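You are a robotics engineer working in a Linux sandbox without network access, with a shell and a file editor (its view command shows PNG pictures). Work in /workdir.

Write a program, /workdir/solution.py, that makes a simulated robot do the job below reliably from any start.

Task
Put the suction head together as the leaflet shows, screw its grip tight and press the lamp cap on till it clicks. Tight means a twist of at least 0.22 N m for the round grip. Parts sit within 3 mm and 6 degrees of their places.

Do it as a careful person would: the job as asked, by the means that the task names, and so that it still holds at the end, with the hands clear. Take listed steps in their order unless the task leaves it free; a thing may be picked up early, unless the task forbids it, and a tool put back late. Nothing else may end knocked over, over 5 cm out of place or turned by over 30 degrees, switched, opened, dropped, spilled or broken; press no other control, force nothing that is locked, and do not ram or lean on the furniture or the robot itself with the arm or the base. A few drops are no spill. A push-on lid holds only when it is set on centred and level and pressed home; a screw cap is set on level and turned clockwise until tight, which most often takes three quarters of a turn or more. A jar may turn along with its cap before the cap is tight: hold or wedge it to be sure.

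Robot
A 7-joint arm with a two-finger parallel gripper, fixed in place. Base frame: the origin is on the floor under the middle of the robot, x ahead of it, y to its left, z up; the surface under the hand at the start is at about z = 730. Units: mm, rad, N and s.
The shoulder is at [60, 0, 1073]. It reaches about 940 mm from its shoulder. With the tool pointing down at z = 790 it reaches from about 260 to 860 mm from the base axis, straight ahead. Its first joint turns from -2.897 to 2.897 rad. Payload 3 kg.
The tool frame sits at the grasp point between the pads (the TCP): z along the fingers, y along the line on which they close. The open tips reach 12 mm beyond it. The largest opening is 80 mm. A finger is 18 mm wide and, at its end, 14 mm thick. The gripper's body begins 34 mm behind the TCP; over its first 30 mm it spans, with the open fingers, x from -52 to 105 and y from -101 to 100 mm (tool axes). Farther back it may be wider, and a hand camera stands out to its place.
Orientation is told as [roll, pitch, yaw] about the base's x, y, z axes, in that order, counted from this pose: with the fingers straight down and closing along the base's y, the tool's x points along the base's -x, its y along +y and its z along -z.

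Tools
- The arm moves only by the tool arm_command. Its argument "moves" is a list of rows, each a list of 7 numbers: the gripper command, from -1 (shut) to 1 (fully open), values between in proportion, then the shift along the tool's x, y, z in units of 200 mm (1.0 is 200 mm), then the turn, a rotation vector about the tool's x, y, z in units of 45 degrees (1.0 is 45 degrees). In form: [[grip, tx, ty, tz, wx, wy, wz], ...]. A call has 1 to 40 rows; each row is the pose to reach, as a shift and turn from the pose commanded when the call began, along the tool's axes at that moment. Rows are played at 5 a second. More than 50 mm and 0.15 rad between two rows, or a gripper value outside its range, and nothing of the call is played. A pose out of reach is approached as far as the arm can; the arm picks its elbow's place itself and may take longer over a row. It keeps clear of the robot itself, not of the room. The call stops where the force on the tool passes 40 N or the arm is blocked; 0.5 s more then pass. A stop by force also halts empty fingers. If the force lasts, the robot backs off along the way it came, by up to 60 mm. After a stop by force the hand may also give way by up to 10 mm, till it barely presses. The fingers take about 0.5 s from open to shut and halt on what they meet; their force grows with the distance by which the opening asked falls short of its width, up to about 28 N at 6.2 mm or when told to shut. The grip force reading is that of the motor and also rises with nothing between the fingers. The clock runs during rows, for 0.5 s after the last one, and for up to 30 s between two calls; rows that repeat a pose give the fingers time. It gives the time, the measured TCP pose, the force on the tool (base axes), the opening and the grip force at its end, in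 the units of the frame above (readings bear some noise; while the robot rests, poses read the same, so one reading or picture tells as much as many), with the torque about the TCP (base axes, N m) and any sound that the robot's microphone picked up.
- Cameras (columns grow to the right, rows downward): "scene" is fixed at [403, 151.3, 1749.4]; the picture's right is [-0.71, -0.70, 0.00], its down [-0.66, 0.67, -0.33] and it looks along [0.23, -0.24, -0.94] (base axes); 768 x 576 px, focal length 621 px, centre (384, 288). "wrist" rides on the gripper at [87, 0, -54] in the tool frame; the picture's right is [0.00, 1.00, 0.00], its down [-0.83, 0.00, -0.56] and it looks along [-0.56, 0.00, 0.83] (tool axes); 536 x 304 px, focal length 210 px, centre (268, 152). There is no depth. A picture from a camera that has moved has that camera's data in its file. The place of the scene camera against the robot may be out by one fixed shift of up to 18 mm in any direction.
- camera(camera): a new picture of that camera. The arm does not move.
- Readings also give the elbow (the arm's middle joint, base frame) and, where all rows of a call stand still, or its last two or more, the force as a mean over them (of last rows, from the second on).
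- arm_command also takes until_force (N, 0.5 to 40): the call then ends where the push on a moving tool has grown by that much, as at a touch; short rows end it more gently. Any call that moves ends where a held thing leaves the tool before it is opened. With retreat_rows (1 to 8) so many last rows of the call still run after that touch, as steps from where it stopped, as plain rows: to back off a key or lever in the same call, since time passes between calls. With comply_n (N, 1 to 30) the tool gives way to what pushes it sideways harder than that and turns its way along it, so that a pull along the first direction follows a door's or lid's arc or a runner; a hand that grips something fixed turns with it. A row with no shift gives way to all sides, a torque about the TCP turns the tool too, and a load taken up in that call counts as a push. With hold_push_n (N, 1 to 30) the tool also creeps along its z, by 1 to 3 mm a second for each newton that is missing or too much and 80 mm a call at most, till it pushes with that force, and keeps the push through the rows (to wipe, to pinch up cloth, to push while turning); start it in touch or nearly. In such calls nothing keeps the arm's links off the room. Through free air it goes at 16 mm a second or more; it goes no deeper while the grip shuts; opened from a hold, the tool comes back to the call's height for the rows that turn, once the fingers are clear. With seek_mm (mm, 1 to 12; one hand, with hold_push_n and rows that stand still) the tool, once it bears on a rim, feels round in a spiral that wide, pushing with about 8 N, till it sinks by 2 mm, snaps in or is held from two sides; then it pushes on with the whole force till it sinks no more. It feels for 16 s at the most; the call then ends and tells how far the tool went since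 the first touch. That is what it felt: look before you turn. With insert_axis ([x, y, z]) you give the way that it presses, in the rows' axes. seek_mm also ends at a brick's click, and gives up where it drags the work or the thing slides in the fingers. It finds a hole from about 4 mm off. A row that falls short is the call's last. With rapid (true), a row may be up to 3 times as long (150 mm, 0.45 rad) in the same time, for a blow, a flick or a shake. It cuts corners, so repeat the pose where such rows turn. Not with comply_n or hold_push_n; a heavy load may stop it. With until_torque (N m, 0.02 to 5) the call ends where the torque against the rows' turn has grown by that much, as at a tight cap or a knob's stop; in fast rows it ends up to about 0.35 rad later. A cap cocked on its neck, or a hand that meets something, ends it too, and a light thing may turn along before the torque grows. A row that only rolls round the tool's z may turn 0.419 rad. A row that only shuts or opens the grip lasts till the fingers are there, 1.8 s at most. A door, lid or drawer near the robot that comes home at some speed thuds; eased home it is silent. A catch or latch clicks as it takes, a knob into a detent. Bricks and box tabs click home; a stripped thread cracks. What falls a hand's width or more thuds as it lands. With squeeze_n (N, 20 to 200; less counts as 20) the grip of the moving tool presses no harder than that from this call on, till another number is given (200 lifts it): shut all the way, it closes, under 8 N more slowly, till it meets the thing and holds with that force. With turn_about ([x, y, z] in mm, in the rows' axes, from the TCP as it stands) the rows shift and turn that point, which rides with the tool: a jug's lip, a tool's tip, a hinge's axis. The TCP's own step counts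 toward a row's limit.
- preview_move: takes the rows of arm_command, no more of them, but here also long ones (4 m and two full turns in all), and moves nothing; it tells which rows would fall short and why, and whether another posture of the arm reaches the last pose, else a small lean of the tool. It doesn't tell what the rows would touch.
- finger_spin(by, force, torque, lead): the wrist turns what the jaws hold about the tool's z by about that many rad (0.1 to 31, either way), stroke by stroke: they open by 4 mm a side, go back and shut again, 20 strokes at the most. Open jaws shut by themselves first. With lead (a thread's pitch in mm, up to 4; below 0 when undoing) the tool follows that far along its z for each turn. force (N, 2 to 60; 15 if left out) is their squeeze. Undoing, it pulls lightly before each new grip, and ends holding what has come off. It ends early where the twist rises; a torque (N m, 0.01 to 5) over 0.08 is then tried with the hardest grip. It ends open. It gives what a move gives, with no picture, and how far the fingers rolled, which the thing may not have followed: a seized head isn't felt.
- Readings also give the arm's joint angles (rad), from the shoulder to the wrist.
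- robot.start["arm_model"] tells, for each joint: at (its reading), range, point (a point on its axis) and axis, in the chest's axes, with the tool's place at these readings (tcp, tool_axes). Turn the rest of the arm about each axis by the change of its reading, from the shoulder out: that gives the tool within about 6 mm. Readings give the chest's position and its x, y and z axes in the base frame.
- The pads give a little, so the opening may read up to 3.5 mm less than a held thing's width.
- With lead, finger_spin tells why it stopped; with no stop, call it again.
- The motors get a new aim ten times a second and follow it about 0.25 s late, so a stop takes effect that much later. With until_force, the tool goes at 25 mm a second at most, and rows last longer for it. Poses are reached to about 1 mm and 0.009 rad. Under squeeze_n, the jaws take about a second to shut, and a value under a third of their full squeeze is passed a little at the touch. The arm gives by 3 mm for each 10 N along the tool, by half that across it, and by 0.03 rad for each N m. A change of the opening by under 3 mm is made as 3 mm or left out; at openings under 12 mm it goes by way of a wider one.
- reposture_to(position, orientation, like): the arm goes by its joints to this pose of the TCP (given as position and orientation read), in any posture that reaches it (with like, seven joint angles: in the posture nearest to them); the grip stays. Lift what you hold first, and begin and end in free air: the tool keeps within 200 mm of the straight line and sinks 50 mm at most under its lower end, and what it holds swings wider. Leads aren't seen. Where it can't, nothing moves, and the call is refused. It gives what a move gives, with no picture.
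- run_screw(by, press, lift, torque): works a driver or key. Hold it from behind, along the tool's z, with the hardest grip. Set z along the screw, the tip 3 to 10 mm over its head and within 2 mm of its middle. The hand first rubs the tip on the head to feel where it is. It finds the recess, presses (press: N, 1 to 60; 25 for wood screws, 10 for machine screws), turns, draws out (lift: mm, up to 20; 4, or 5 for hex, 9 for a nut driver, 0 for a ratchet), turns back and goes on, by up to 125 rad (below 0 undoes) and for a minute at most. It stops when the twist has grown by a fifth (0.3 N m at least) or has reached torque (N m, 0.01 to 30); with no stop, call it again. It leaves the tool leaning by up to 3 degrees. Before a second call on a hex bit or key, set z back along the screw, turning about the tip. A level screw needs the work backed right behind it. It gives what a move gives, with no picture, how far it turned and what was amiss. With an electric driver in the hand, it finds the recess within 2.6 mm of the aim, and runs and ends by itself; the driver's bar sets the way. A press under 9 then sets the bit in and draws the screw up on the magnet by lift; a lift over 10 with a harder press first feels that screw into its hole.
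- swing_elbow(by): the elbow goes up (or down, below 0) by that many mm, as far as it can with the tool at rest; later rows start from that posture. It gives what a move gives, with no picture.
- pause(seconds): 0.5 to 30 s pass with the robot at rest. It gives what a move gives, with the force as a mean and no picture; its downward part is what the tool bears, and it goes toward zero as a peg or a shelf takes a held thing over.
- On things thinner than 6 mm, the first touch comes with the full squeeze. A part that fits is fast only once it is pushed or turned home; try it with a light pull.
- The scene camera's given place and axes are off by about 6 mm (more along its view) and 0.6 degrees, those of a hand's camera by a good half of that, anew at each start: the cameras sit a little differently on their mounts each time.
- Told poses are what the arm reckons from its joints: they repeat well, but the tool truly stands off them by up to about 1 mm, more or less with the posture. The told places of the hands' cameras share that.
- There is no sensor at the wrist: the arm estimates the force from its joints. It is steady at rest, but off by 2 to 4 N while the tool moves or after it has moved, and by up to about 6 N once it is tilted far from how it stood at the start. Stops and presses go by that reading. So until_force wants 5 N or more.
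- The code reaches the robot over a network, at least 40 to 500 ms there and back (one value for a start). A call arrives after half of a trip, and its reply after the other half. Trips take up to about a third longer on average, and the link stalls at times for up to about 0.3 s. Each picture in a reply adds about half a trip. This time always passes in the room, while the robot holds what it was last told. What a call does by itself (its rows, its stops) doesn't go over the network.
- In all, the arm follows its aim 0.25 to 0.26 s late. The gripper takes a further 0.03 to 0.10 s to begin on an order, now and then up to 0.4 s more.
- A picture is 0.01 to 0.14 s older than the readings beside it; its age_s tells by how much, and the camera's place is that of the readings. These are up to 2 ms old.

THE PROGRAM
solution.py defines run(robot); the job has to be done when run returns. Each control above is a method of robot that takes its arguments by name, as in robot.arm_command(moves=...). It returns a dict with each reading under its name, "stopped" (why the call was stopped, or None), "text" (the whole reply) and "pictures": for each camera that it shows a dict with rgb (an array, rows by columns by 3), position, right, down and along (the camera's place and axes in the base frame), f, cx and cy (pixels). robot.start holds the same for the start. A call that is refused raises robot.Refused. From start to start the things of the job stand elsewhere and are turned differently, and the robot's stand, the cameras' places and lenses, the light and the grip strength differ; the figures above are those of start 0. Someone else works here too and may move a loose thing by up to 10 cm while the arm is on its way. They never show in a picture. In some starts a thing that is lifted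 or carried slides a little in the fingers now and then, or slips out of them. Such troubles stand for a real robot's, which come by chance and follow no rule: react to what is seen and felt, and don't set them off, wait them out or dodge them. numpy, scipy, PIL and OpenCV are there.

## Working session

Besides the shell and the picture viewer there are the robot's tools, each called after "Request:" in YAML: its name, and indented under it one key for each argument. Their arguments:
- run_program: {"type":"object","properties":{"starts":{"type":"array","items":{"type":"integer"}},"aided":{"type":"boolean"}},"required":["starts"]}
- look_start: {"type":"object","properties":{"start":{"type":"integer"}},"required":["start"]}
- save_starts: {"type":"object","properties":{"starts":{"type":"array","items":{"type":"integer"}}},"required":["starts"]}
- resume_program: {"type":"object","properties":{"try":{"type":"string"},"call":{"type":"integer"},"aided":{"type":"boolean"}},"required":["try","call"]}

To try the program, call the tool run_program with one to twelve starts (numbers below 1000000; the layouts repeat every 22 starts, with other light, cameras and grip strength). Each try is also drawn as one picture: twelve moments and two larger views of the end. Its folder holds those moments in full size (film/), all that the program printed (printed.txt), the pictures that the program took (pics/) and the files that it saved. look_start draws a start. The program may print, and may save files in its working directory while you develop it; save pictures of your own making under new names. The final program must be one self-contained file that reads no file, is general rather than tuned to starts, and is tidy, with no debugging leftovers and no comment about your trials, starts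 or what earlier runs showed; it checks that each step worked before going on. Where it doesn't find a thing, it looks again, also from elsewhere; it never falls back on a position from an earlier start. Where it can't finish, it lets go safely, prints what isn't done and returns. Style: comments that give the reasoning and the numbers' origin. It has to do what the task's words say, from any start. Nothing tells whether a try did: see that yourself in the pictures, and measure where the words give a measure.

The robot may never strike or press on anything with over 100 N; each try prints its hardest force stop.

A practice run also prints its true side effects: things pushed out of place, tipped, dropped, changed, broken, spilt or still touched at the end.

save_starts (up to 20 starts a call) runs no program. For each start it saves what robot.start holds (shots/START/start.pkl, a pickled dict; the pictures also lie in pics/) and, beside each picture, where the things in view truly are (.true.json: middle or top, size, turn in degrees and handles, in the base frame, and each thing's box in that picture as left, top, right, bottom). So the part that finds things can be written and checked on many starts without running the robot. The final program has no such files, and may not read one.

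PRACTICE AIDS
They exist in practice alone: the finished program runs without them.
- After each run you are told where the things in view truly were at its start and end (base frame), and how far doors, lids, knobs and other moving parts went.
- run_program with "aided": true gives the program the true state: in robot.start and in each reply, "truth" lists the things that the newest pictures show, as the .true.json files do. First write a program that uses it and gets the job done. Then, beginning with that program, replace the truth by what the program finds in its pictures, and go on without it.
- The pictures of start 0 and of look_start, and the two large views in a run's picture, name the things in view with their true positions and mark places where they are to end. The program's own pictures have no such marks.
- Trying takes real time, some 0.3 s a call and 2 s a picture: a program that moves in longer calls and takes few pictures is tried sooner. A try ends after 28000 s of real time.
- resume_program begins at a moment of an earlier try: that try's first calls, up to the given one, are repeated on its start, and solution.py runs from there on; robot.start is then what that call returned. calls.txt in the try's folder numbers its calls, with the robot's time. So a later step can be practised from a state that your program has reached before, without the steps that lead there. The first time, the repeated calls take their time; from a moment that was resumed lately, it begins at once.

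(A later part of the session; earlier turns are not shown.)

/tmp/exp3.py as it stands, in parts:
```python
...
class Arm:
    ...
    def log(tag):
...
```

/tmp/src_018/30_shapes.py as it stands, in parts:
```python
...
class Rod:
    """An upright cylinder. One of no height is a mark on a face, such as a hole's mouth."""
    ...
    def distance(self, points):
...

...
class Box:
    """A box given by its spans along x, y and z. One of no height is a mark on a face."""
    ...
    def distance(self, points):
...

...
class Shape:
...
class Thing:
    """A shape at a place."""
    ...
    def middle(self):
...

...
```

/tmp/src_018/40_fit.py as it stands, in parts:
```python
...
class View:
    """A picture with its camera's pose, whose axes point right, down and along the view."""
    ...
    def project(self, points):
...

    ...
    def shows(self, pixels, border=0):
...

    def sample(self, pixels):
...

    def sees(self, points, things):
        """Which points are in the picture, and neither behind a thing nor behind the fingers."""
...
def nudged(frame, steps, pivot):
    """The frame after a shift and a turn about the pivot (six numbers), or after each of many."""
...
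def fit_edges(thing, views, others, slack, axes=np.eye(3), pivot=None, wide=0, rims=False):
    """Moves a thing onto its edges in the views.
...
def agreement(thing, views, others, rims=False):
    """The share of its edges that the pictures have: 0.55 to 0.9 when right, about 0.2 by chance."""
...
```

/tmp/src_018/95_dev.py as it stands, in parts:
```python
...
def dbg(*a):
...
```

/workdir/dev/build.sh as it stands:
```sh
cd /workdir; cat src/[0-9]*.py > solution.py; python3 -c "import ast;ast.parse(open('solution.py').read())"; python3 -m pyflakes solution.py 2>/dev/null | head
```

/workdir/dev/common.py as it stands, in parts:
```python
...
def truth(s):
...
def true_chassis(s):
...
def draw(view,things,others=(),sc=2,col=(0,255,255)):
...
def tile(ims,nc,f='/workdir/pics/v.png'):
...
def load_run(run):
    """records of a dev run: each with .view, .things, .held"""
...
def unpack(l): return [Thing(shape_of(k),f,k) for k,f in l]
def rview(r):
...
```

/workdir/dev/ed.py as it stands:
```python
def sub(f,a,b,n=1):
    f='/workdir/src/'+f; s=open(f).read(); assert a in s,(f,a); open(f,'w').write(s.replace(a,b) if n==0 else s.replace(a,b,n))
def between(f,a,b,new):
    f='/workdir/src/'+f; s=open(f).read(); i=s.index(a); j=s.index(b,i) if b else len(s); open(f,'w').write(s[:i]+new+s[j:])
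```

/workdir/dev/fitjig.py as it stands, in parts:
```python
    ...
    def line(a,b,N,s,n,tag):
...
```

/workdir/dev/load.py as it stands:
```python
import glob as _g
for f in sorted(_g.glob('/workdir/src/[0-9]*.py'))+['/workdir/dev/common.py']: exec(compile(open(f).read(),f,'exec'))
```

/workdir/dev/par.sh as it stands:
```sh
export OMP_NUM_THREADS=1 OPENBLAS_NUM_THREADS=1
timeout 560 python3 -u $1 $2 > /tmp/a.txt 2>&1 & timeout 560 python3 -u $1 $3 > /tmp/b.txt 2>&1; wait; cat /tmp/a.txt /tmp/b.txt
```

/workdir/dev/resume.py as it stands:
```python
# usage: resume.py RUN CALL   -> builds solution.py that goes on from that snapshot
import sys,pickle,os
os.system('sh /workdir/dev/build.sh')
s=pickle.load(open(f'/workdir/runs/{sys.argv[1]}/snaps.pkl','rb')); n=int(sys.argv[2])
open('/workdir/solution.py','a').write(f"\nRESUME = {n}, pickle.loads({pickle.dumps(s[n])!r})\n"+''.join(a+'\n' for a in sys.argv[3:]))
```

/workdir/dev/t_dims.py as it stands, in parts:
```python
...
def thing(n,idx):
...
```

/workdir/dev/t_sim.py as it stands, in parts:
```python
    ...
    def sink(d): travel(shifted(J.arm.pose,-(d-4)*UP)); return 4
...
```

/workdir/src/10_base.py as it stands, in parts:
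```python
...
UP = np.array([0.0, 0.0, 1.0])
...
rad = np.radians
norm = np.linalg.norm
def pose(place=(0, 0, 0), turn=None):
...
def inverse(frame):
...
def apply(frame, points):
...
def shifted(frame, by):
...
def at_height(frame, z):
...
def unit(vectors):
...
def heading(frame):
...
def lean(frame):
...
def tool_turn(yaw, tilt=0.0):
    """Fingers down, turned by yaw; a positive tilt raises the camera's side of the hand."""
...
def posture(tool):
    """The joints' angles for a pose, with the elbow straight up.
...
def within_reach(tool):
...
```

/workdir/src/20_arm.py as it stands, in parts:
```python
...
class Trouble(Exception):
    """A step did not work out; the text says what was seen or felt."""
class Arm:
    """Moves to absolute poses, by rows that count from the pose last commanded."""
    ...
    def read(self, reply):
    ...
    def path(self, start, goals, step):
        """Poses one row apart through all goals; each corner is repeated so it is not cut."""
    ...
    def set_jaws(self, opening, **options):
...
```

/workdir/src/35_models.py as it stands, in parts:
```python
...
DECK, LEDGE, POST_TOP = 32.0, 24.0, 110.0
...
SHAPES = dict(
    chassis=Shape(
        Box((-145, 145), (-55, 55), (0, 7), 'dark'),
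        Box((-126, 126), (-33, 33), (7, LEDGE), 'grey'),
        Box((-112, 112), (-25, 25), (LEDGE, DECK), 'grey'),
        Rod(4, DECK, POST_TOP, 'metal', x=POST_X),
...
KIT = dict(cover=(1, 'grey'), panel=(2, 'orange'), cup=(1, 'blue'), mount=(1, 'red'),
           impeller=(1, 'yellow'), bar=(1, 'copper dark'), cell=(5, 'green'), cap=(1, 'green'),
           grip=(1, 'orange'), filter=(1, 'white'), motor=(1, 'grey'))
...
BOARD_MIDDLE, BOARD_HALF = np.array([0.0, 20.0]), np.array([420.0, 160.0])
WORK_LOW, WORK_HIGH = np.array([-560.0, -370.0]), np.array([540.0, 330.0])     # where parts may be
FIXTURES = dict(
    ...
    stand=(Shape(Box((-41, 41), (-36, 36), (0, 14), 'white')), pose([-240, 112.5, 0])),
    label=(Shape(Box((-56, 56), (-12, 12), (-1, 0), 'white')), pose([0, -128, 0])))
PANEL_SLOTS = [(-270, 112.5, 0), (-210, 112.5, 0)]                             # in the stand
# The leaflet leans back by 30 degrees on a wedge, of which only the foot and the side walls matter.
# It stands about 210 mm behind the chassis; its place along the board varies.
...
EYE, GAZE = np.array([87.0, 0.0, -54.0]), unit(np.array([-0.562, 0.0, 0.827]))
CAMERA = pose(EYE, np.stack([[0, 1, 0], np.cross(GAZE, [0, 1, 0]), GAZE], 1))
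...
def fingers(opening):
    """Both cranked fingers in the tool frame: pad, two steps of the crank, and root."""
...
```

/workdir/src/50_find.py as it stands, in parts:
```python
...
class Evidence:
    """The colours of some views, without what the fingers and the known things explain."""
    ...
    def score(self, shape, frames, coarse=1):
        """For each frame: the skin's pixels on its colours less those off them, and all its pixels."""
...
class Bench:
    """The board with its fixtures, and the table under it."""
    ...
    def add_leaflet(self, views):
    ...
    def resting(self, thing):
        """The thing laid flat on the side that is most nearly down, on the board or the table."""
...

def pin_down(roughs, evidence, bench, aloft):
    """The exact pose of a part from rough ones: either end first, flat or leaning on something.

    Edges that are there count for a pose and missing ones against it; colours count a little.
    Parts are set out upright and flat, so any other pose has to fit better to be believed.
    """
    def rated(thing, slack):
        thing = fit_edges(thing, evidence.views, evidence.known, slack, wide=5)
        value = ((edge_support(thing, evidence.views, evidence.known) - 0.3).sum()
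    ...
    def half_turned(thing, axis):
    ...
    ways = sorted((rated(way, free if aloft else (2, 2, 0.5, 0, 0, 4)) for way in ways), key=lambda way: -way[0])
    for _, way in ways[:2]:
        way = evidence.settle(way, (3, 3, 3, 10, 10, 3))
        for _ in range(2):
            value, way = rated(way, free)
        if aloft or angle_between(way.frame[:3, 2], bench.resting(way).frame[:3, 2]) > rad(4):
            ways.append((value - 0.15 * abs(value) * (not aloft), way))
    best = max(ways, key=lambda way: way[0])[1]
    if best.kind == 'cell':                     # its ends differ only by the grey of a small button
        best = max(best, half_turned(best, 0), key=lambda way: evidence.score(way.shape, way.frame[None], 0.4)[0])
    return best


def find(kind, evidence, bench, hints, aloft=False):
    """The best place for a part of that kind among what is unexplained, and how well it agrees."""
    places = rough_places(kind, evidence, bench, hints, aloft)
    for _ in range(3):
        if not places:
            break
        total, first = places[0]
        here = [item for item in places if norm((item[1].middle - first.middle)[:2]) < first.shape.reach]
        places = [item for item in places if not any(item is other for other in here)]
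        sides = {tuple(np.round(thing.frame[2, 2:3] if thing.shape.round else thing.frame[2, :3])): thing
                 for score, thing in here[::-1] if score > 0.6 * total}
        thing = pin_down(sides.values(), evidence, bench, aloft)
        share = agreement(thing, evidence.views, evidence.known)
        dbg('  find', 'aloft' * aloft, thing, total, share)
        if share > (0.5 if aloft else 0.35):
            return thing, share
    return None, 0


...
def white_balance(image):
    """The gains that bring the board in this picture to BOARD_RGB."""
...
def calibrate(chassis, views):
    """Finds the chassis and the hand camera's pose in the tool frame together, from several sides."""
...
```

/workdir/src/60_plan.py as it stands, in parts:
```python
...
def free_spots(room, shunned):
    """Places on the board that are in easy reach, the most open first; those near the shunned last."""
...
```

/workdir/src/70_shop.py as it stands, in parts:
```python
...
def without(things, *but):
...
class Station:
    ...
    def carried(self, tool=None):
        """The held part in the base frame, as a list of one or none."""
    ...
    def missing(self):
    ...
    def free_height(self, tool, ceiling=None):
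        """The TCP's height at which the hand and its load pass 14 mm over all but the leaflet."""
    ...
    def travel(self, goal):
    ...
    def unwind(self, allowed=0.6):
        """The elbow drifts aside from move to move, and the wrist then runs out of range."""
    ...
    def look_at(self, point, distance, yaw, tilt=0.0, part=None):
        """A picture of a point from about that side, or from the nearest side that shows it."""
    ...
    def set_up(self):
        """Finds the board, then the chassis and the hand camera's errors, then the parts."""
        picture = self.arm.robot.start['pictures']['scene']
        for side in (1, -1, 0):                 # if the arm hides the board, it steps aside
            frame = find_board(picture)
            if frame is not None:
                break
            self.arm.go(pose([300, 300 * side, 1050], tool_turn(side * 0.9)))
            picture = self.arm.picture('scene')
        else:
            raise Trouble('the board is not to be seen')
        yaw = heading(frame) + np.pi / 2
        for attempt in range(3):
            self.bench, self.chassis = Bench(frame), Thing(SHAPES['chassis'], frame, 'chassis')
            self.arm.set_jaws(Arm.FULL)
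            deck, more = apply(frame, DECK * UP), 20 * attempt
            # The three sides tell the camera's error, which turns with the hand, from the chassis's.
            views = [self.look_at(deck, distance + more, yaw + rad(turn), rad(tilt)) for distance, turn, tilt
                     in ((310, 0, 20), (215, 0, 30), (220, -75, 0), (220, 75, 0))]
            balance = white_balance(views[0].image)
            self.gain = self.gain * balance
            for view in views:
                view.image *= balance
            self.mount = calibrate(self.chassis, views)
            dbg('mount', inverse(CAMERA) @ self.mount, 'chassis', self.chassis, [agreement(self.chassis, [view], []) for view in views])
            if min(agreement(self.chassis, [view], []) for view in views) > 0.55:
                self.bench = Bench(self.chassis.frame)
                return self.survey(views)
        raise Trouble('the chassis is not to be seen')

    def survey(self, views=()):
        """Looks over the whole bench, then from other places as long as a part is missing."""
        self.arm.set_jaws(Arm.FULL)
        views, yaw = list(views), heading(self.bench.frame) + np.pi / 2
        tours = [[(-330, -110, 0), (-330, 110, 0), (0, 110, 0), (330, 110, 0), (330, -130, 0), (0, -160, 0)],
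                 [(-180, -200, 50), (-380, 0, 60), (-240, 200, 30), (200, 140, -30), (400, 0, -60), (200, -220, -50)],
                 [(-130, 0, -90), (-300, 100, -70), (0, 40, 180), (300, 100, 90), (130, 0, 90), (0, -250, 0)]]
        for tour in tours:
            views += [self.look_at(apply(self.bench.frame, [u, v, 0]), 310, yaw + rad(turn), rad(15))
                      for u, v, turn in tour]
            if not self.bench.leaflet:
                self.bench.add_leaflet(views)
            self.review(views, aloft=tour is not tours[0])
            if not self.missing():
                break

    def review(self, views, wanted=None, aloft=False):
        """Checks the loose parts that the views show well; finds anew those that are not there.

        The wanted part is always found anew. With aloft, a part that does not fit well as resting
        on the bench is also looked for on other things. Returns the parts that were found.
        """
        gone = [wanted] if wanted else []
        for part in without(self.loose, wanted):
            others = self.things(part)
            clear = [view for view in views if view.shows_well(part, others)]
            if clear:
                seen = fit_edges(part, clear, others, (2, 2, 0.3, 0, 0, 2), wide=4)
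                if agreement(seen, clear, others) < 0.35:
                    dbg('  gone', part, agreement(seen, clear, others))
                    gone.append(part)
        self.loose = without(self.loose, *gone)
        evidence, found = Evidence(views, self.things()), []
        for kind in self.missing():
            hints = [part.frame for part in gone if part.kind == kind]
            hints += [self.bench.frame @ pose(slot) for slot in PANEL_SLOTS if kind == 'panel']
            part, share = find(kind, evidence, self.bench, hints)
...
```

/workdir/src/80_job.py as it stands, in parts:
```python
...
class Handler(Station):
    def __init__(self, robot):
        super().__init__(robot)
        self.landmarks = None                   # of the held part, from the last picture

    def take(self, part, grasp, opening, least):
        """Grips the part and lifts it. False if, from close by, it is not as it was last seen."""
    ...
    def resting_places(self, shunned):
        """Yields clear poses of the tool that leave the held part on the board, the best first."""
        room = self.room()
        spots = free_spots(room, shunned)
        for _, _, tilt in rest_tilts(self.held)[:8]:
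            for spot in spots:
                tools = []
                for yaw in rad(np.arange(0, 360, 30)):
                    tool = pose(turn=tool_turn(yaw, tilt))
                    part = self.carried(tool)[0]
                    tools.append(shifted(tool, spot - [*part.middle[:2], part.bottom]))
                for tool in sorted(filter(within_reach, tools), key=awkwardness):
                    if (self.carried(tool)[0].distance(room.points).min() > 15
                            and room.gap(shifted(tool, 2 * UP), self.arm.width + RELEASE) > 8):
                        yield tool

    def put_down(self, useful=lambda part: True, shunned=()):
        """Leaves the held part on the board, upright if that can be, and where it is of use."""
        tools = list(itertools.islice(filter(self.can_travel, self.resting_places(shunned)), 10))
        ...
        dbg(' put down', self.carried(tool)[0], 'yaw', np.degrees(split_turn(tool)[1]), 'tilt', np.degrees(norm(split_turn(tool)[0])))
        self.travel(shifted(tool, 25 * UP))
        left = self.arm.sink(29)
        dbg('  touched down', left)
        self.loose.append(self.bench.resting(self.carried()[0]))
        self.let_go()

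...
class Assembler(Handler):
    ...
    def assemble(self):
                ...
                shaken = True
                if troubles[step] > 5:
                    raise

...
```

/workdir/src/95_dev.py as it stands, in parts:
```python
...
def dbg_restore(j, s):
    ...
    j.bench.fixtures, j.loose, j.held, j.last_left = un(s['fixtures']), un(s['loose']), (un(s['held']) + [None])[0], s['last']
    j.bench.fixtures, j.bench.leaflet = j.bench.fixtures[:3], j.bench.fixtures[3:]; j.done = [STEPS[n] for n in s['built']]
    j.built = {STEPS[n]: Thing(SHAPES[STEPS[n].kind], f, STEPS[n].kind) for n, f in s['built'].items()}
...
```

```bash
cd /workdir; awk '/STEP/{exit} 1' runs/018_start9/log.txt | head -40 | cut -c1-150; python3 - <<'E'
exec(open('/workdir/dev/load.py').read())
for n,t in truth(9):
    if n in('panel','grip','motor','filter'): print(n,t['centre'],t.get('yaw'))
recs=load_run('018_start9')
tile([draw(rview(recs[i]),[],sc=1) for i in range(4,10)],2)
E
```

```text
0 board [666.0,-26.0] [828.0,316.0] 90.00
26 mount [0.44,-3.95,-1.02]r[0.3,-0.1,0.3] chassis chassis@[640.0,-49.9,792.1]/0 [0.74,0.86,0.77,0.85]
65 leaflet [123.89,198.98,-8.0]r[0.0,0.0,0.4] 0.50
65   find  cover@[764.8,-69.4,775.2]/0 41935.43 0.56
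65   find  panel@[759.5,204.4,766.2]/90 8097.07 0.31
65   find  panel@[758.5,206.3,751.1]/134 5329.99 0.24
65   find  panel@[736.6,166.1,779.8]/0 8145.31 0.21
65   find  cup@[608.3,301.1,758.3]/0 4396.40 0.61
65   find  mount@[524.4,158.1,751.1]/0 3093.74 0.69
65   find  impeller@[514.5,311.4,743.9]/0 1578.07 0.57
65   find  bar@[565.8,-411.0,743.7]/0 2102.60 0.64
65   find  cell@[509.0,-123.3,769.9]/0 2688.97 0.59
65   find  cell@[636.5,-322.8,769.9]/180 1696.32 0.58
65   find  cell@[556.5,-331.9,769.9]/180 886.15 0.60
65   find  cell@[518.6,-329.1,769.8]/0 733.17 0.64
65   find  cell@[542.7,-546.9,761.3]/0 192.77 0.63
65   find  cap@[525.6,-276.1,743.6]/0 557.62 0.79
65   find  grip@[746.6,170.2,763.5]/144 3150.57 0.22
65   find  grip@[778.9,-287.5,762.6]/0 2902.96 0.58
65   find  filter@[839.1,176.1,756.5]/0 882.73 0.65
120   find  panel@[752.1,160.4,779.6]/0 10296.55 0.59
120   find aloft panel@[748.0,187.0,785.4]/60 13638.17 0.22
120   find  panel@[751.2,220.4,779.4]/0 7768.03 0.62
120   find  motor@[813.9,268.8,765.1]/0 1051.53 0.59
120   find aloft motor@[813.2,268.5,765.4]/2 898.60 0.60
120 DEV LAY grip flat
149   find  grip@[778.1,-287.7,762.8]/0 3799.45 0.64
149  grasp grip@[778.1,-287.7,762.8]/0 pitch 45 at [-2.7,0.7,53.3] w 36 54 yaw 57 tilt 45 gap 13.46 strain 0.78
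160   before grip [0.65,1.25,0.14] 0.57
168   width 34.50 36 39.00 [3.4,3.5,4.9]
170   held [-0.42,-0.0,-0.11]r[-0.0,0.1,0.0] 0.53 slid [-0.34,0.0,-0.23]r[0.0,0.4,0.0] 0.56 0.11 
174    marks 0.70 [0.25,0.97,0.25,0.97] 158
174  put down grip@[558.8,229.8,757.7]/90 yaw -30.00 tilt 44.99
188   touched down 1.26
210   find  grip@[560.1,228.0,756.6]/90 3480.30 0.57
210   find aloft grip@[559.8,228.1,757.3]/93 2969.03 0.59
210 DEV LAY filter flat
213   unwind [-0.48,0.76,0.89,1.94,-0.49,0.96,-2.13]
234   find  filter@[839.7,175.9,756.0]/0 3423.10 0.68
234  grasp filter@[839.7,175.9,756.0]/0 pitch 52 at [10.0,2.7,51.4] w 35 44 yaw -92 tilt 53 gap 4.14 strain 0.95
filter [840.0, 176.0, 757.0] 27.0
motor [814.0, 268.0, 766.0] 129.0
panel [752.0, 220.0, 780.0] -90.0
panel [752.0, 160.0, 780.0] -90.0
grip [778.0, -288.0, 764.0] 105.0
```

View /workdir/pics/v.png

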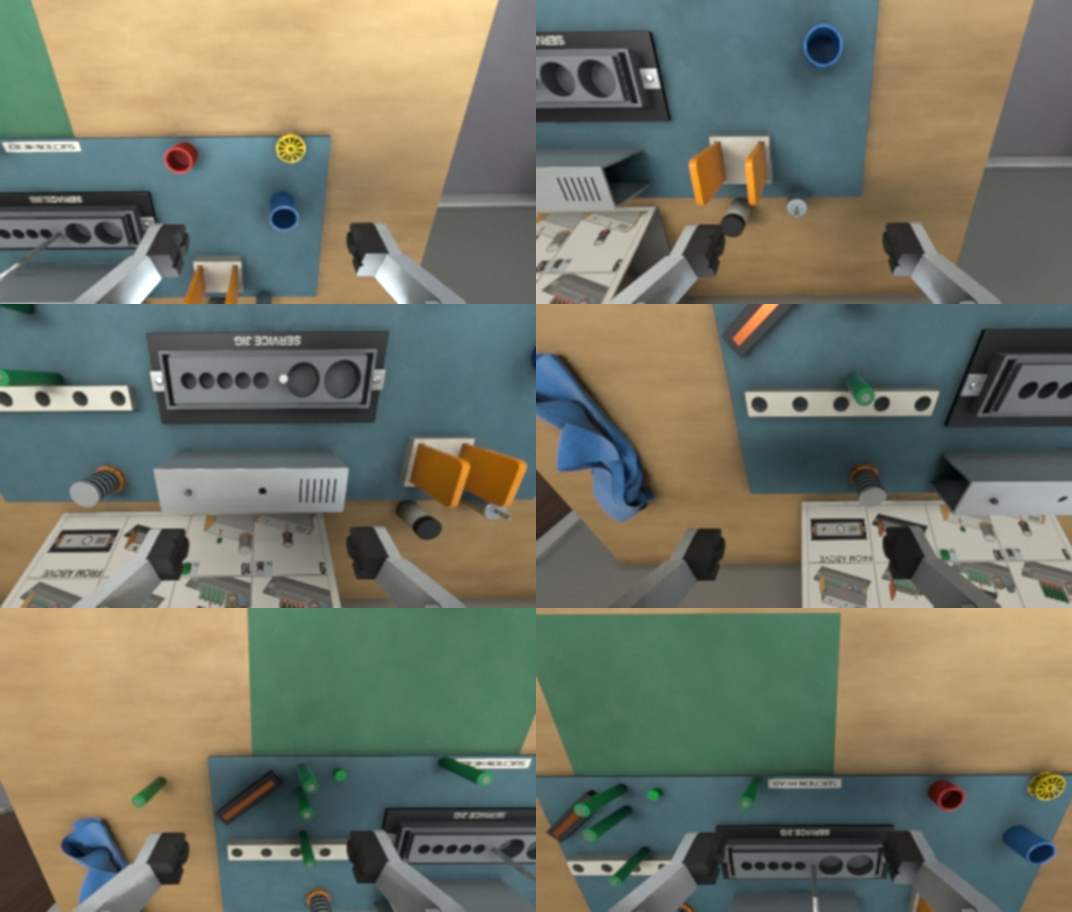

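```bash
cd /workdir; cat > /tmp/t4.py <<'E'
exec(open('/workdir/dev/load.py').read())
tours = [[(-330, -110, 0), (-330, 110, 0), (0, 110, 0), (330, 110, 0), (330, -130, 0), (0, -160, 0)],
         [(-450, -300, 0), (-100, -330, 0), (250, -330, 0), (560, -260, -20)],
         [(-180, -200, 50), (-380, 0, 60), (-240, 200, 30), (200, 140, -30), (400, 0, -60), (200, -220, -50)],
         [(-130, 0, -90), (-300, 100, -70), (0, 40, 180), (300, 100, 90), (130, 0, 90), (0, -250, 0)]]
ims=[]
for s in (13,4):
    ch=true_chassis(s); yaw=heading(ch)+np.pi/2
    us,vs=np.meshgrid(np.arange(-600,750,10.),np.arange(-400,400,10.)); P=apply(ch,np.stack([us,vs,0*us],-1)).reshape(-1,3)
    n=np.zeros(len(P))
    for tour in tours:
        for u,v,turn in tour:
            opts=[]
            for t,tip in itertools.product(range(-150,151,25),(15,0,-15,-30)):
                axes=tool_turn(yaw+rad(turn+t),rad(15+tip)); tool=pose(apply(ch,[u,v,0])-axes@(EYE+310*GAZE),axes)
                if within_reach(tool): opts.append((abs(t)/40+abs(tip)/12,t,tip,tool))
            c,t,tip,tool=min(opts,key=lambda o:o[0]); print(s,(u,v,turn),t,tip,tool[:3,3].round(),posture(tool).round(2)) if tour is tours[1] else 0
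            vw=View(dict(f=210,cx=268,cy=152,rgb=np.zeros((304,536,3))),tool@CAMERA,Thing(fingers(80),tool))
            n+=vw.sees(P,[])&vw.shows(vw.project(P),15)&(norm(P-vw.eye,axis=1)<550)
        im=cv2.applyColorMap((np.minimum(n,4)*60).astype(np.uint8).reshape(us.shape),cv2.COLORMAP_JET); im[(norm(P[:,:2]-[60,0],axis=1)>860).reshape(us.shape)]//=3
        ims.append(cv2.resize(im[::-1],None,fx=3,fy=3,interpolation=0))
tile(ims,4)
E
python3 /tmp/t4.py
```

```text
13 (-450, -300, 0) 0 0 [308. 550. 956.] [1.09 0.36 0.   1.88 0.27 1.05 0.94]
13 (-100, -330, 0) 0 0 [278. 200. 956.] [ 0.66 -0.49  0.    2.85  0.19  1.    0.54]
13 (250, -330, 0) 0 0 [ 278. -150.  956.] [-0.53 -0.6   0.    2.93 -0.15  1.05 -0.44]
13 (560, -260, -20) 0 0 [ 350. -449.  956.] [-0.95  0.21  0.    2.07 -0.17  1.08 -0.51]
4 (-450, -300, 0) 0 0 [  6. 501. 956.] [1.62 0.11 0.   2.22 0.23 1.   0.69]
4 (-100, -330, 0) 0 0 [232. 232. 956.] [ 0.92 -0.48  0.    2.84  0.04  1.05  0.11]
4 (250, -330, 0) 0 0 [479. -16. 956.] [ 0.02 -0.11  0.    2.49 -0.22  0.96 -0.62]
4 (560, -260, -20) 0 0 [ 742. -176.  956.] [-0.21  0.74  0.    1.23 -0.16  1.38 -0.6 ]
```

View /workdir/pics/v.png

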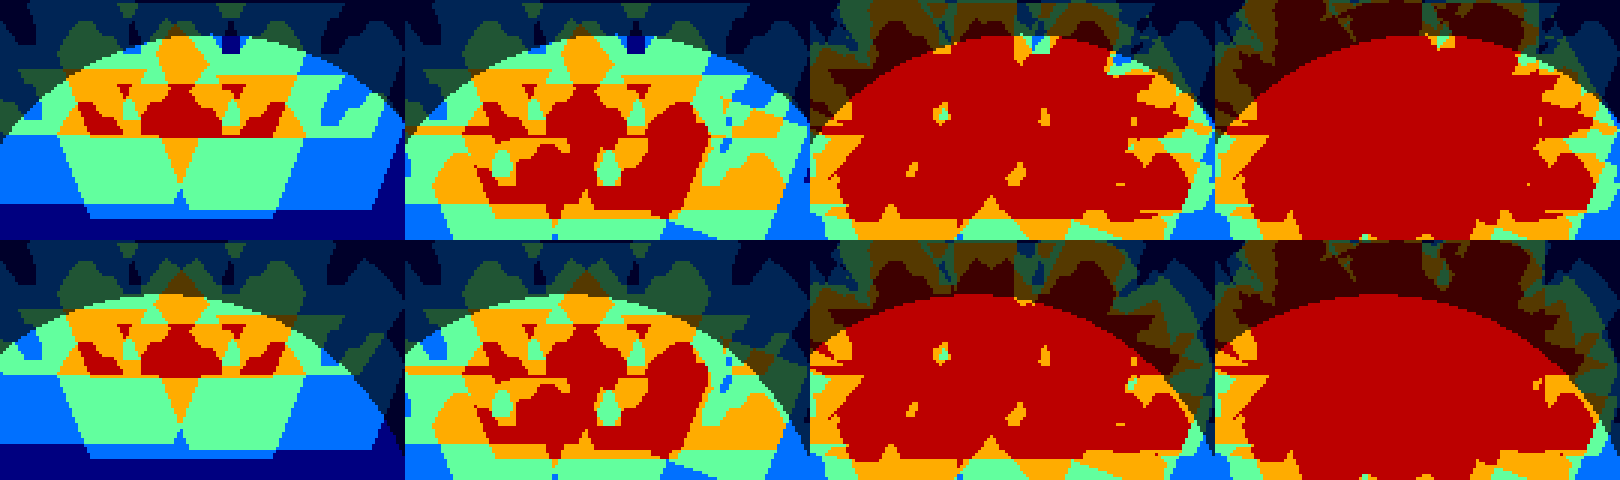

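```bash
cd /workdir; cp -r src /tmp/src_023; cat > /tmp/e1.py <<'E'
exec(open('/workdir/dev/ed.py').read())
sub('35_models.py',"WORK_LOW, WORK_HIGH = np.array([-560.0, -370.0]), np.array([540.0, 330.0])     # where parts may be",
 "WORK_LOW, WORK_HIGH = np.array([-600.0, -410.0]), np.array([750.0, 330.0])     # the table")
sub('35_models.py',"""'white')), pose([0, -128, 0])))""","""'white')), pose([0, -128, 0])),
    cloth=(Shape(Box((-60, 60), (-135, 135), (-8, 25), 'blue')), pose([626, 106, 0])))""")
sub('35_models.py',"""# The leaflet leans back""","""# Where the hand camera is aimed to search the table, and its turn in degrees: first the board, then
# the near edge, to which a part can roll, then the board again from other sides.
TOURS = [[(-330, -110, 0), (-330, 110, 0), (0, 110, 0), (330, 110, 0), (330, -130, 0), (0, -160, 0)],
         [(-450, -290, 0), (-120, -290, 0), (220, -290, 0), (540, -260, -20)],
         [(400, 0, -60), (200, 140, -30), (-240, 200, 30), (-380, 0, 60), (-180, -200, 50), (200, -220, -50)],
         [(130, 0, 90), (300, 100, 90), (0, 40, 180), (-300, 100, -70), (-130, 0, -90)]]
# The leaflet leans back""")
between('70_shop.py',"        yaw = heading(frame) + np.pi / 2\n        for attempt in range(3):","    def review(",'''        yaw = heading(frame) + np.pi / 2
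        for attempt in range(3):
            self.bench, self.chassis = Bench(frame), Thing(SHAPES['chassis'], frame, 'chassis')
            self.arm.set_jaws(Arm.FULL)
            # Three sides tell the camera's shift, which turns with the hand, from the chassis's.
            # Views aimed past the chassis tell the camera's roll from the chassis's turn.
            views = [self.look_at(apply(frame, [0, *aim]), distance + 20 * attempt, yaw + rad(turn), rad(tilt))
                     for aim, distance, turn, tilt in
                     (((0, DECK), 310, 0, 20), ((0, DECK), 215, 0, 30), ((0, DECK), 220, -75, 0),
                      ((0, DECK), 220, 75, 0), ((110, 0), 310, 0, 15), ((-160, 0), 310, 0, 15))]
            balance = white_balance(views[0].image)
            self.gain = self.gain * balance
            for view in views:
                view.image *= balance
            self.mount = calibrate(self.chassis, views)
            dbg('mount', inverse(CAMERA) @ self.mount, 'chassis', self.chassis, np.degrees(heading(self.chassis.frame)), [agreement(self.chassis, [view], []) for view in views])
            if min(agreement(self.chassis, [view], []) for view in views) > 0.5:
                self.bench = Bench(self.chassis.frame)
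                return self.survey(views[:4])
        raise Trouble('the chassis is not to be seen')

    def survey(self, views=()):
        """Looks over the whole board, then from other places as long as a part is missing."""
        self.arm.set_jaws(Arm.FULL)
        views, yaw = list(views), heading(self.bench.frame) + np.pi / 2
        for tour in TOURS:
            views += [self.look_at(apply(self.bench.frame, [u, v, 0]), 310, yaw + rad(turn), rad(15))
                      for u, v, turn in tour]
            if not self.bench.leaflet:
                self.bench.add_leaflet(views)
            self.review(views, aloft=tour is not TOURS[0])
            if not self.missing():
                break
            self.unwind()

''')
sub('70_shop.py','''        gone = [wanted] if wanted else []
''','''        gone = [wanted] if wanted else []
        least = 0.5 if self.missing() else 0.35             # a poor fit may be the missing part
''')
sub('70_shop.py',"if agreement(seen, clear, others) < 0.35:","if agreement(seen, clear, others) < least:")
sub('50_find.py','''        if share > (0.5 if aloft else 0.35):
''','''        taken = any(other.kind in KIT and norm(other.middle - thing.middle) < 10 for other in evidence.known)
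        if share > (0.5 if aloft else 0.35) and not taken:
''')
# put down
sub('80_job.py','''        self.landmarks = None                   # of the held part, from the last picture
''','''        self.landmarks = None                   # of the held part, from the last picture
        self.blocked = []                       # places where setting a part down met something
''')
sub('80_job.py','''        spots = free_spots(room, shunned)
''','''        spots = [spot for spot in free_spots(room, shunned)
                 if all(norm(spot - other) > 120 for other in self.blocked)]
''')
sub('80_job.py','''        self.travel(shifted(tool, 25 * UP))
        left = self.arm.sink(29)
        dbg('  touched down', left)
''','''        self.travel(at_height(tool, self.free_height(tool)))
        self.blocked = self.blocked[-2:] + [self.carried(tool)[0].middle]
        self.travel(shifted(tool, 25 * UP))
        left = self.arm.sink(29)
        dbg('  touched down', left)
        if left > 12:
            raise Trouble(f'something is in the way of setting the {self.held.kind} down')
        self.blocked.pop()
''')
sub('95_dev.py',"j.bench.fixtures, j.bench.leaflet = j.bench.fixtures[:3], j.bench.fixtures[3:]","j.bench.fixtures, j.bench.leaflet = Bench(s['bench']).fixtures, j.bench.fixtures[-2:]")
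E
python3 /tmp/e1.py; grep -h "touched down" runs/023*/log.txt runs/018*/log.txt runs/017*/log.txt | awk '{print $NF}' | sort -n | tr '\n' ' '
```

```text
0.16 0.83 0.94 1.23 1.26 1.26 1.64 1.66 1.67 1.84 1.95 2.26 2.45 2.69 2.82 2.83 2.98 2.99 3.06 3.15 3.15 3.17 3.23 3.24 3.31 3.33 3.37 3.39 3.44 3.52 3.53 3.54 3.54 3.55 3.57 3.59 3.59 3.60 3.61 3.64 3.67 3.67 3.68 3.69 3.72 3.74 3.75 3.76 3.77 3.81 3.81 3.83 3.83 3.83 3.85 3.86 3.87 3.87 3.88 3.89 3.89 3.90 3.92 3.93 3.96 4.04 4.04 4.06 4.06 4.09 4.09 4.11 4.15 4.17 4.18 4.18 4.21 4.21 4.22 4.23 4.23 4.26 4.27 4.27 4.28 4.32 4.32 4.33 4.35 4.39 4.40 4.40 4.41 4.41 4.42 4.45 4.49 4.58 4.66 4.69 4.72 4.76 4.82 4.82 4.83 4.94 5.00 5.03 5.05 5.06 5.17 5.29 5.33 5.44 5.71 6.59 
```

```bash
cd /workdir; cat > /tmp/e2.py <<'E'
exec(open('/workdir/dev/ed.py').read())
between('80_job.py',"        self.travel(at_height(tool, self.free_height(tool)))\n","        self.loose.append(self.bench.resting(self.carried()[0]))",'''        self.blocked.append(self.carried(tool)[0].middle)
        self.travel(shifted(tool, 25 * UP))
        left = self.arm.sink(29)
        dbg('  touched down', left)
        if left > 12 and len(self.blocked) < 3:             # if always, the part has slid in the jaws
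            raise Trouble(f'something is in the way of setting the {self.held.kind} down')
        self.blocked = []
''')
sub('80_job.py',"# places where setting a part down met something","# places where setting a part down has just failed")
sub('80_job.py',"if troubles[step] > 5:","if troubles[step] > 9:")
E
python3 /tmp/e2.py; cat > /tmp/t5.py <<'E'
import sys
exec(open('/workdir/dev/load.py').read())
for run in sorted(os.path.basename(d) for d in glob.glob('/workdir/runs/023*'))[int(sys.argv[1])::2]:
    recs=load_run(run); out=[]
    for r in recs:
        if r['held'] or r['width']>60: continue
        things=unpack(r['things'])
        for c in things:
            if c.kind=='cell' and abs(c.frame[2,2])>0.9 and norm(c.middle[:2]-r['tool'][:2,3])<20 and r['tool'][2,3]-c.top<60:
                v=rview(r); others=without(things,c); seen=fit_edges(c,[v],others,(1,1,.3,0,0,.7),wide=4)
                ev=Evidence([v],others)
                flip=nudged(seen.frame,np.r_[0,0,0,np.pi*seen.frame[:3,0]],seen.middle)
                a,b=ev.score(seen.shape,np.array([seen.frame,flip]),0.4)[0]
                seat='S' if c.bottom>746 else 'a'
                out.append(f"{seat}{'+' if c.frame[2,2]>0 else '-'}{a-b:.0f}")
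    print(run,*out,flush=True)
E
sh dev/par.sh /tmp/t5.py 0 1 | sort
```

```text
023_start45 a+138 S+-0 a--217 a+24 S+-0 a+203 S+-1 a-71 a+190 S+-0 a+220 S+3 S+0 S+0 S+0 S+0
023_start46 a+-25 S+1 a+-25 S+-4 a+211 S+8 a+4 S+0 a+184 S+4 S+0 S+0 S+0
023_start56 a--220 a+173 S+-0 a--181 a+189 S+-3 a+76 S+14 a+200 S+-1
023_start57 a+167 S+-0 a--251 a+195 S+3 a+144 S+-2 a+231 S+-1 a+175 S+-2 S+0 S+0 S+0
023_start58 a+-67 S+2 a+182 S+-0 a+201 S+-3 a-290 a+159 S+-3 a+202 S+-2 S+0 S+0 S+0
023_start59 a+98 S+0 a+-35 S+-0 a+190 S+6 a+217 S+-2 a+167 a+185 S+-3 S+0 S+0 S+0
023_start60 a+-20 S+-0 a+172 S+-5 a+219 S+-0 a+164 S+4 a+156 S+5 S+0 S+0 S+0
023_start61 a+62 S+3 a+-16 S+-0 a+-33 S+11 a+232 S+-1 a+204 S+5 S+0 S+0 S+0
023_start62 a+-41 a+-39 S+-0 a+186 S+-0 a+181 S+-1 a+179 S+2 a+32 S+-1 S+0 S+0 S+0
023_start63 a+4 S+6 a+126 S+-23 a+62 S+-5 a-282 a+199 S+-2 a+97 a+212 S+-2 S+0 S+0 S+0
023_start64 a+-69 S+-3 a+-47 S+1 a+229 S+2 a+-14 S+2 a+218 S+-1 S+0 S+0 S+0
023_start65 a--261 a+149 S+-1 a+202 S+-6
```

```bash
cd /workdir; cat > /tmp/t6.py <<'E'
import sys
exec(open('/workdir/dev/load.py').read())
ims=[]
for run in ['023_start45','023_start56','023_start58','023_start64']:
    recs=load_run(run); out=[]
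    for r in recs:
        if r['held'] or r['width']>60: continue
        things=unpack(r['things'])
        for c in things:
            if c.kind=='cell' and abs(c.frame[2,2])>0.9 and norm(c.middle[:2]-r['tool'][:2,3])<20 and r['tool'][2,3]-c.top<60 and c.bottom<746:
                v=rview(r); others=without(things,c); seen=fit_edges(c,[v],others,(1,1,.3,0,0,.7),wide=4)
                ev=Evidence([v],others)
                flip=nudged(seen.frame,np.r_[0,0,0,np.pi*seen.frame[:3,0]],seen.middle)
                a,b=ev.score(seen.shape,np.array([seen.frame,flip]),0.4)[0]
                p=v.project(seen.middle+[0,0,20]).astype(int); im=np.clip(v.image*1.3,0,255).astype(np.uint8)[...,::-1]
                im=cv2.getRectSubPix(np.ascontiguousarray(im),(90,110),(float(p[0]),float(p[1]))); im=cv2.resize(im,None,fx=2,fy=2)
                cv2.putText(im,f"{run[-2:]} {'+' if c.frame[2,2]>0 else '-'} {a-b:.0f}",(2,15),0,.5,(0,255,255),1); ims.append(im)
tile(ims,8)
E
python3 /tmp/t6.py; python3 -c "
import json
for t in json.load(open('/workdir/shots/1/pics/000_scene.true.json'))['things']:
    if 'cell' in t['name']: print(t)
"
```

```text
{'name': 'battery cell', 'centre': [414.0, -317.0, 763.0], 'size': [18.0, 18.0, 65.0], 'yaw': -71.0, 'tilt': 0, 'foot_top_z': [730.0, 795.0], 'box': [426, 389, 436, 399]}
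{'name': 'battery cell', 'centre': [548.0, -337.0, 770.0], 'size': [18.0, 18.0, 65.0], 'yaw': -95.0, 'tilt': 0, 'foot_top_z': [738.0, 803.0], 'box': [474, 363, 486, 372]}
{'name': 'battery cell', 'centre': [527.0, -26.0, 770.0], 'size': [18.0, 18.0, 65.0], 'yaw': 164.0, 'tilt': 0, 'foot_top_z': [738.0, 803.0]}
{'name': 'battery cell', 'centre': [625.0, -336.0, 770.0], 'size': [18.0, 18.0, 65.0], 'yaw': 162.0, 'tilt': 0, 'foot_top_z': [738.0, 803.0], 'box': [497, 344, 511, 352]}
{'name': 'battery cell', 'centre': [526.0, -466.0, 763.0], 'size': [18.0, 18.0, 65.0], 'yaw': 98.0, 'tilt': 0, 'foot_top_z': [730.0, 795.0], 'box': [498, 410, 512, 422]}
```

View /workdir/pics/v.png

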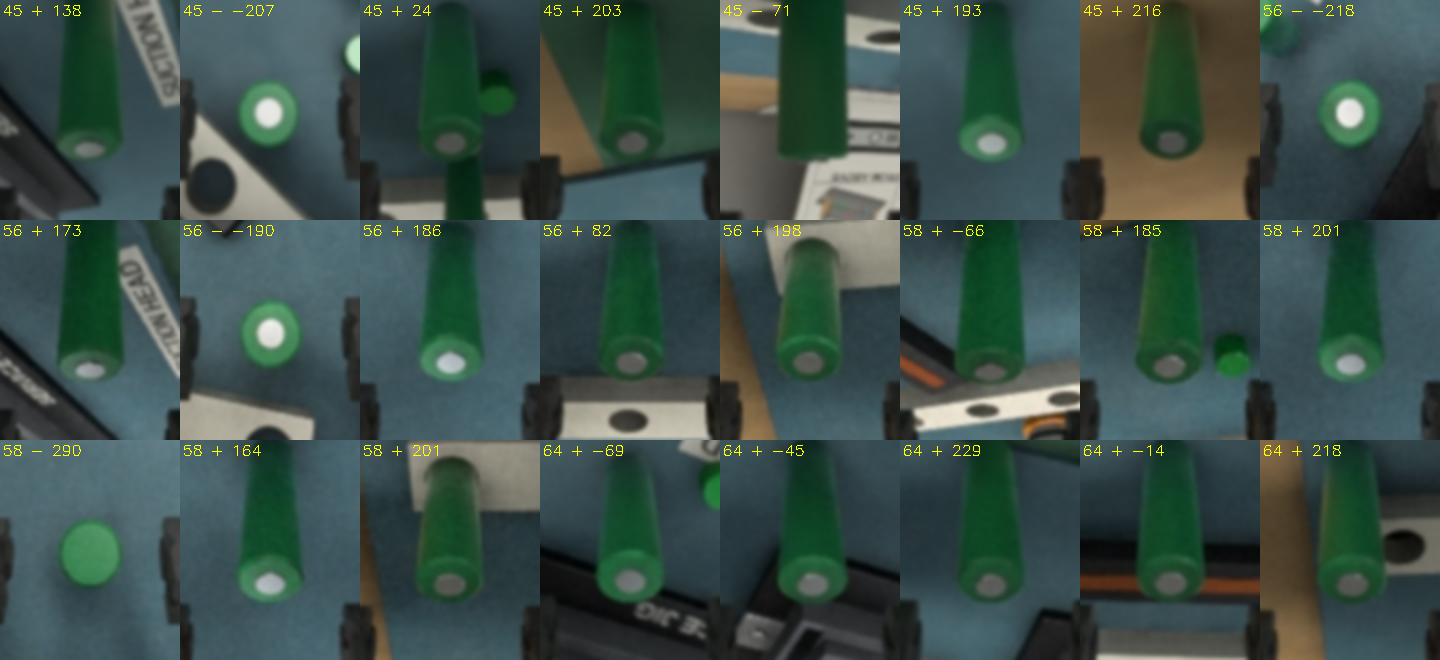

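```bash
cd /workdir; cat > /tmp/t7.py <<'E'
import sys
exec(open('/workdir/dev/load.py').read())
def stat(cell,views,others):
    ring=Rod(1,0,0,'grey').ring(12); out=[]
    for end,(zc,zr) in ((1,(65.2,63.6)),(-1,(0,0))):
        pts=apply(cell.frame,np.vstack([1.5*ring+zc*UP,6.6*ring+zr*UP]))
        for v in views:
            to=v.eye-pts.mean(0); facing=unit(to)@cell.frame[:3,2]*end
            if facing>0.15 and v.sees(pts,others).mean()>.9:
                c=np.log(np.maximum(v.sample(v.project(pts)[None])[0],0)+5); g=c[:,1]-c[:,0]
                out.append((end,facing,facing*(7.8*v.focal/norm(to))**2,np.median(g[:12]),np.median(g[12:]),v,pts.mean(0)))
    return out
rows=[]
for run in sorted(os.path.basename(d) for p in ('017','018','023') for d in glob.glob(f'/workdir/runs/{p}*'))[int(sys.argv[1])::2]:
    recs=load_run(run)
    for i,r in enumerate(recs):
        if r['held'] or r['width']>75 or i<10 or recs[i-1]['width']<75: continue
        things=unpack(r['things'])
        for c in things:
            if c.kind=='cell' and norm(c.middle[:2]-r['tool'][:2,3])<38 and r['tool'][2,3]-c.top<60 and c.bottom<746 and c is min(things,key=lambda t:t.distance(r['tool'][:3,3])):
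                vs=[rview(q) for q in recs[i-2:i+1]]
                for k,v in enumerate(vs):
                    for end,f,w,gc,gr,v,p in stat(c,[v],without(things,c)):
                        px=v.project(p); im=cv2.getRectSubPix(np.ascontiguousarray(np.clip(v.image*1.3,0,255).astype(np.uint8)[...,::-1]),(40,40),(float(px[0]),float(px[1])))
                        rows.append((run,r['t'],k,round(lean(c.frame)/rad(90)),end,f,w,gc,gr,im))
pickle.dump(rows,open(f'/tmp/pol{sys.argv[1]}.pkl','wb'))
E
sh dev/par.sh /tmp/t7.py 0 1; cat > /tmp/t8.py <<'E'
exec(open('/workdir/dev/load.py').read())
rows=pickle.load(open('/tmp/pol0.pkl','rb'))+pickle.load(open('/tmp/pol1.pkl','rb'))
im=np.full((500,1200,3),255,np.uint8)
for r in rows:
    col=(0,0,255) if r[4]<0 else (255,0,0)
    cv2.circle(im,(int(r[8]*350)+20,450-int(r[7]*300)),2 if r[5]>.4 else 1,col,-1)
    cv2.circle(im,(int(r[5]*550)+620,450-int(r[7]/r[8]*300)),2,col,-1)
cv2.line(im,(20,450),(20+525,0),(0,0,0)); cv2.line(im,(620,150),(1170,150),(0,0,0));cv2.line(im,(0,450),(1170,450),(0,0,0))
amb=sorted([r for r in rows],key=lambda r:abs(r[7]/r[8]-.65))[:30]; amb.sort(key=lambda r:r[7]/r[8])
ts=[]
for r in amb:
    t=cv2.resize(r[9],(80,80)); cv2.putText(t,f"{r[7]/r[8]:.2f} {r[5]:.1f}",(0,10),0,.4,(0,255,255)); ts.append(t)
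cv2.imwrite('pics/v.png',np.vstack([im,np.hstack(ts[:15]),np.hstack(ts[15:])])); print(len(rows))
E
python3 /tmp/t8.py
```

```text
533
```

View /workdir/pics/v.png

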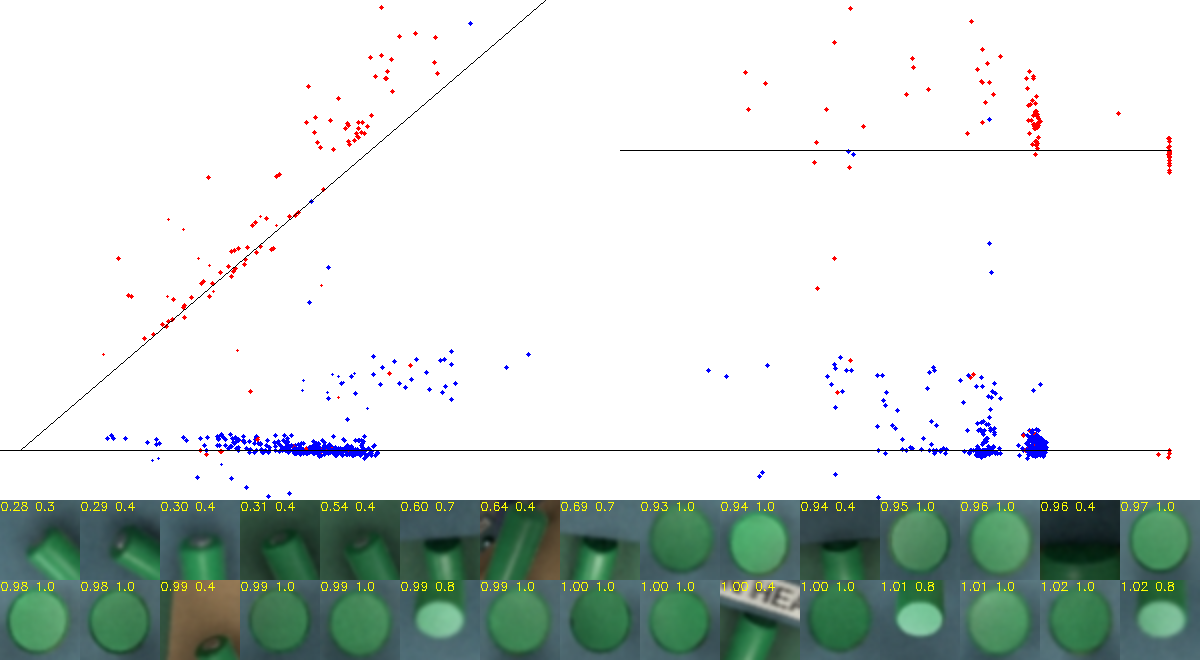

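```bash
cd /workdir; cat > /tmp/e3.py <<'E'
exec(open('/workdir/dev/ed.py').read())
sub('50_find.py','''def pin_down(roughs''','''def button_sign(cell, views, others):
    """Above zero if a cell has its button at the end that its pose says, below if at the other.

    The button has under a third of the greenness of the ring round it; a plain end has all of it.
    """
    body, button = cell.shape.solids
    ring, ends, total = body.ring(12), ((1, button.high[2], body.high[2]), (-1, 0, 0)), 0
    for view, (side, middle, shoulder) in itertools.product(views, ends):
        points = apply(cell.frame, np.vstack([1.5 * ring + middle * UP, 6.6 * ring + shoulder * UP]))
        to_eye = view.eye - points[0]
        facing = side * unit(to_eye) @ cell.frame[:3, 2]
        if facing > 0.15 and view.sees(points, others).mean() > 0.9:
            red, green, _ = np.log(view.sample(view.project(points)[None])[0].clip(0) + 5).T
            inner, outer = np.median((green - red).reshape(2, -1), axis=1)
            total += side * (facing / norm(to_eye)) ** 2 * np.clip(0.65 - inner / max(outer, 0.2), -0.35, 0.35)
    return total


def pin_down(roughs''')
between('50_find.py',"    if best.kind == 'cell':","    return best\n","""    if best.kind == 'cell' and button_sign(best, evidence.views, evidence.known) < 0:
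        return half_turned(best, 0)
""")
E
python3 /tmp/e3.py; cat > /tmp/t9.py <<'E'
import sys
exec(open('/workdir/dev/load.py').read())
ts=[];n=0
for run in sorted(os.path.basename(d) for p in ('017','018','023') for d in glob.glob(f'/workdir/runs/{p}*'))[int(sys.argv[1])::2]:
    recs=load_run(run)
    for i,r in enumerate(recs):
        if r['held'] or r['width']>75 or i<10 or recs[i-1]['width']<75: continue
        things=unpack(r['things'])
        for c in things:
            if c.kind=='cell' and norm(c.middle[:2]-r['tool'][:2,3])<38 and r['tool'][2,3]-c.top<60 and c.bottom<746 and c is min(things,key=lambda t:t.distance(r['tool'][:3,3])):
                vs=[rview(q) for q in recs[i-2:i+1]]; o=without(things,c); n+=1
                a=1e6*button_sign(c,vs[:2],o); b=1e6*button_sign(c,vs[2:],o)
                if a<3 or b<0: print(run,round(r['t']),round(np.degrees(lean(c.frame))),round(a,1),round(b,1))
print(n)
E
sh dev/par.sh /tmp/t9.py 0 1 | sort
```

```text
017_start32 624 90 1.6 0.0
017_start32 653 90 1.9 0.0
017_start36 1135 90 0.0 0.0
017_start36 469 90 -2.1 0.0
017_start36 530 90 0.7 11.1
017_start36 587 90 0.0 0.0
017_start36 728 90 -1.7 0.0
017_start38 1016 90 0.8 0.0
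017_start38 544 90 -2.1 -12.1
017_start38 597 90 0.0 0.0
017_start39 770 90 2.1 10.6
017_start39 825 90 1.6 0.0
017_start41 524 90 2.2 14.3
017_start41 572 90 0.0 0.0
017_start6 894 90 2.0 10.9
017_start6 970 90 1.6 0.0
018_start4 545 180 -17.6 0.0
023_start45 533 180 -17.3 -21.0
023_start45 658 180 -17.8 0.0
023_start56 562 180 -17.4 -21.6
023_start56 932 180 -17.8 -21.6
023_start57 525 180 -18.2 -21.9
023_start58 784 90 -4.2 0.0
023_start63 713 90 -3.2 0.0
023_start65 702 180 -18.7 -23.7
110
83
```

```bash
cd /workdir; grep -A1 "STEP cell" runs/023_start56/log.txt | grep -v "^--" | paste - - | head -12
```

```text
528 STEP cell 8.00 	528   call 313
610 STEP cell 8.00 shaken	610   call 345
628 STEP cell 8.00 	628   call 357
785 STEP cell 29.00 	785   call 468
1120 STEP cell 50.00 	1120   call 660
1295 STEP cell 71.00 	1295   call 781
1464 STEP cell 92.00 	1464   call 898
1570 STEP cell 92.00 shaken	1570   call 973
1594 STEP cell 92.00 	1594   call 987
1700 STEP cell 92.00 shaken	1700   call 1062
1723 STEP cell 92.00 	1723   call 1076
1828 STEP cell 92.00 shaken	1828   call 1151
```

```bash
cd /workdir; python3 dev/resume.py 023_start56 898; python3 - <<'E'
import re
s=open('/workdir/solution.py').read()
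exec(s)
print('ok')
E
```

```text
ok
```

Request:
resume_program:
  try: "023_start56"
  call: 898

```text
start 56: the program ran to its end; ended at 2565 s after 633 calls; force stops 0; side effects: none; picture: runs/024_start56/film.png
truly, at the start (base frame, mm): dust cup middle [539.0, 302.0, 759.0], turned -28.0 degrees; filter cartridge middle [684.0, 343.0, 765.0], turned -54.0 degrees; motor mount middle [584.0, 388.0, 752.0], turned 42.0 degrees; fan motor middle [873.0, 212.0, 745.0], turned 90.0 degrees; impeller middle [521.0, 394.0, 744.0], turned 4.0 degrees; battery cell middle [558.0, -84.0, 770.0], turned -167.0 degrees; battery cell middle [617.0, -197.0, 770.0], turned -2.0 degrees; battery cell middle [514.0, -77.0, 770.0], turned -69.0 degrees; battery cell middle [562.0, -332.0, 770.0], turned 21.0 degrees; battery cell middle [660.0, -382.0, 770.0], turned -90.0 degrees; contact bar middle [529.0, -208.0, 744.0], turned 149.0 degrees; end panel middle [752.0, 270.0, 780.0], turned -90.0 degrees; end panel middle [752.0, 210.0, 780.0], turned -90.0 degrees; head cover middle [765.0, -20.0, 775.0], turned -90.0 degrees; round grip middle [801.0, -174.0, 764.0], turned -171.0 degrees; lamp cap middle [582.0, -283.0, 744.0], turned 68.0 degrees
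truly, at the end (base frame, mm): end panel middle [640.0, -118.0, 790.0], turned -89.0 degrees; end panel middle [640.0, 118.0, 790.0], turned -90.0 degrees; head cover middle [641.0, 1.0, 799.0], turned -90.0 degrees; round grip middle [640.0, 13.0, 856.0], turned -175.0 degrees; lamp cap middle [641.0, -74.0, 837.0], turned 98.0 degrees; suction head chassis middle [640.0, 0.0, 793.0], turned -90.0 degrees; suction head kit board middle [660.0, 0.0, 742.0], turned -90.0 degrees; suction head leaflet middle [941.0, -110.0, 863.0], turned -91.0 degrees
```

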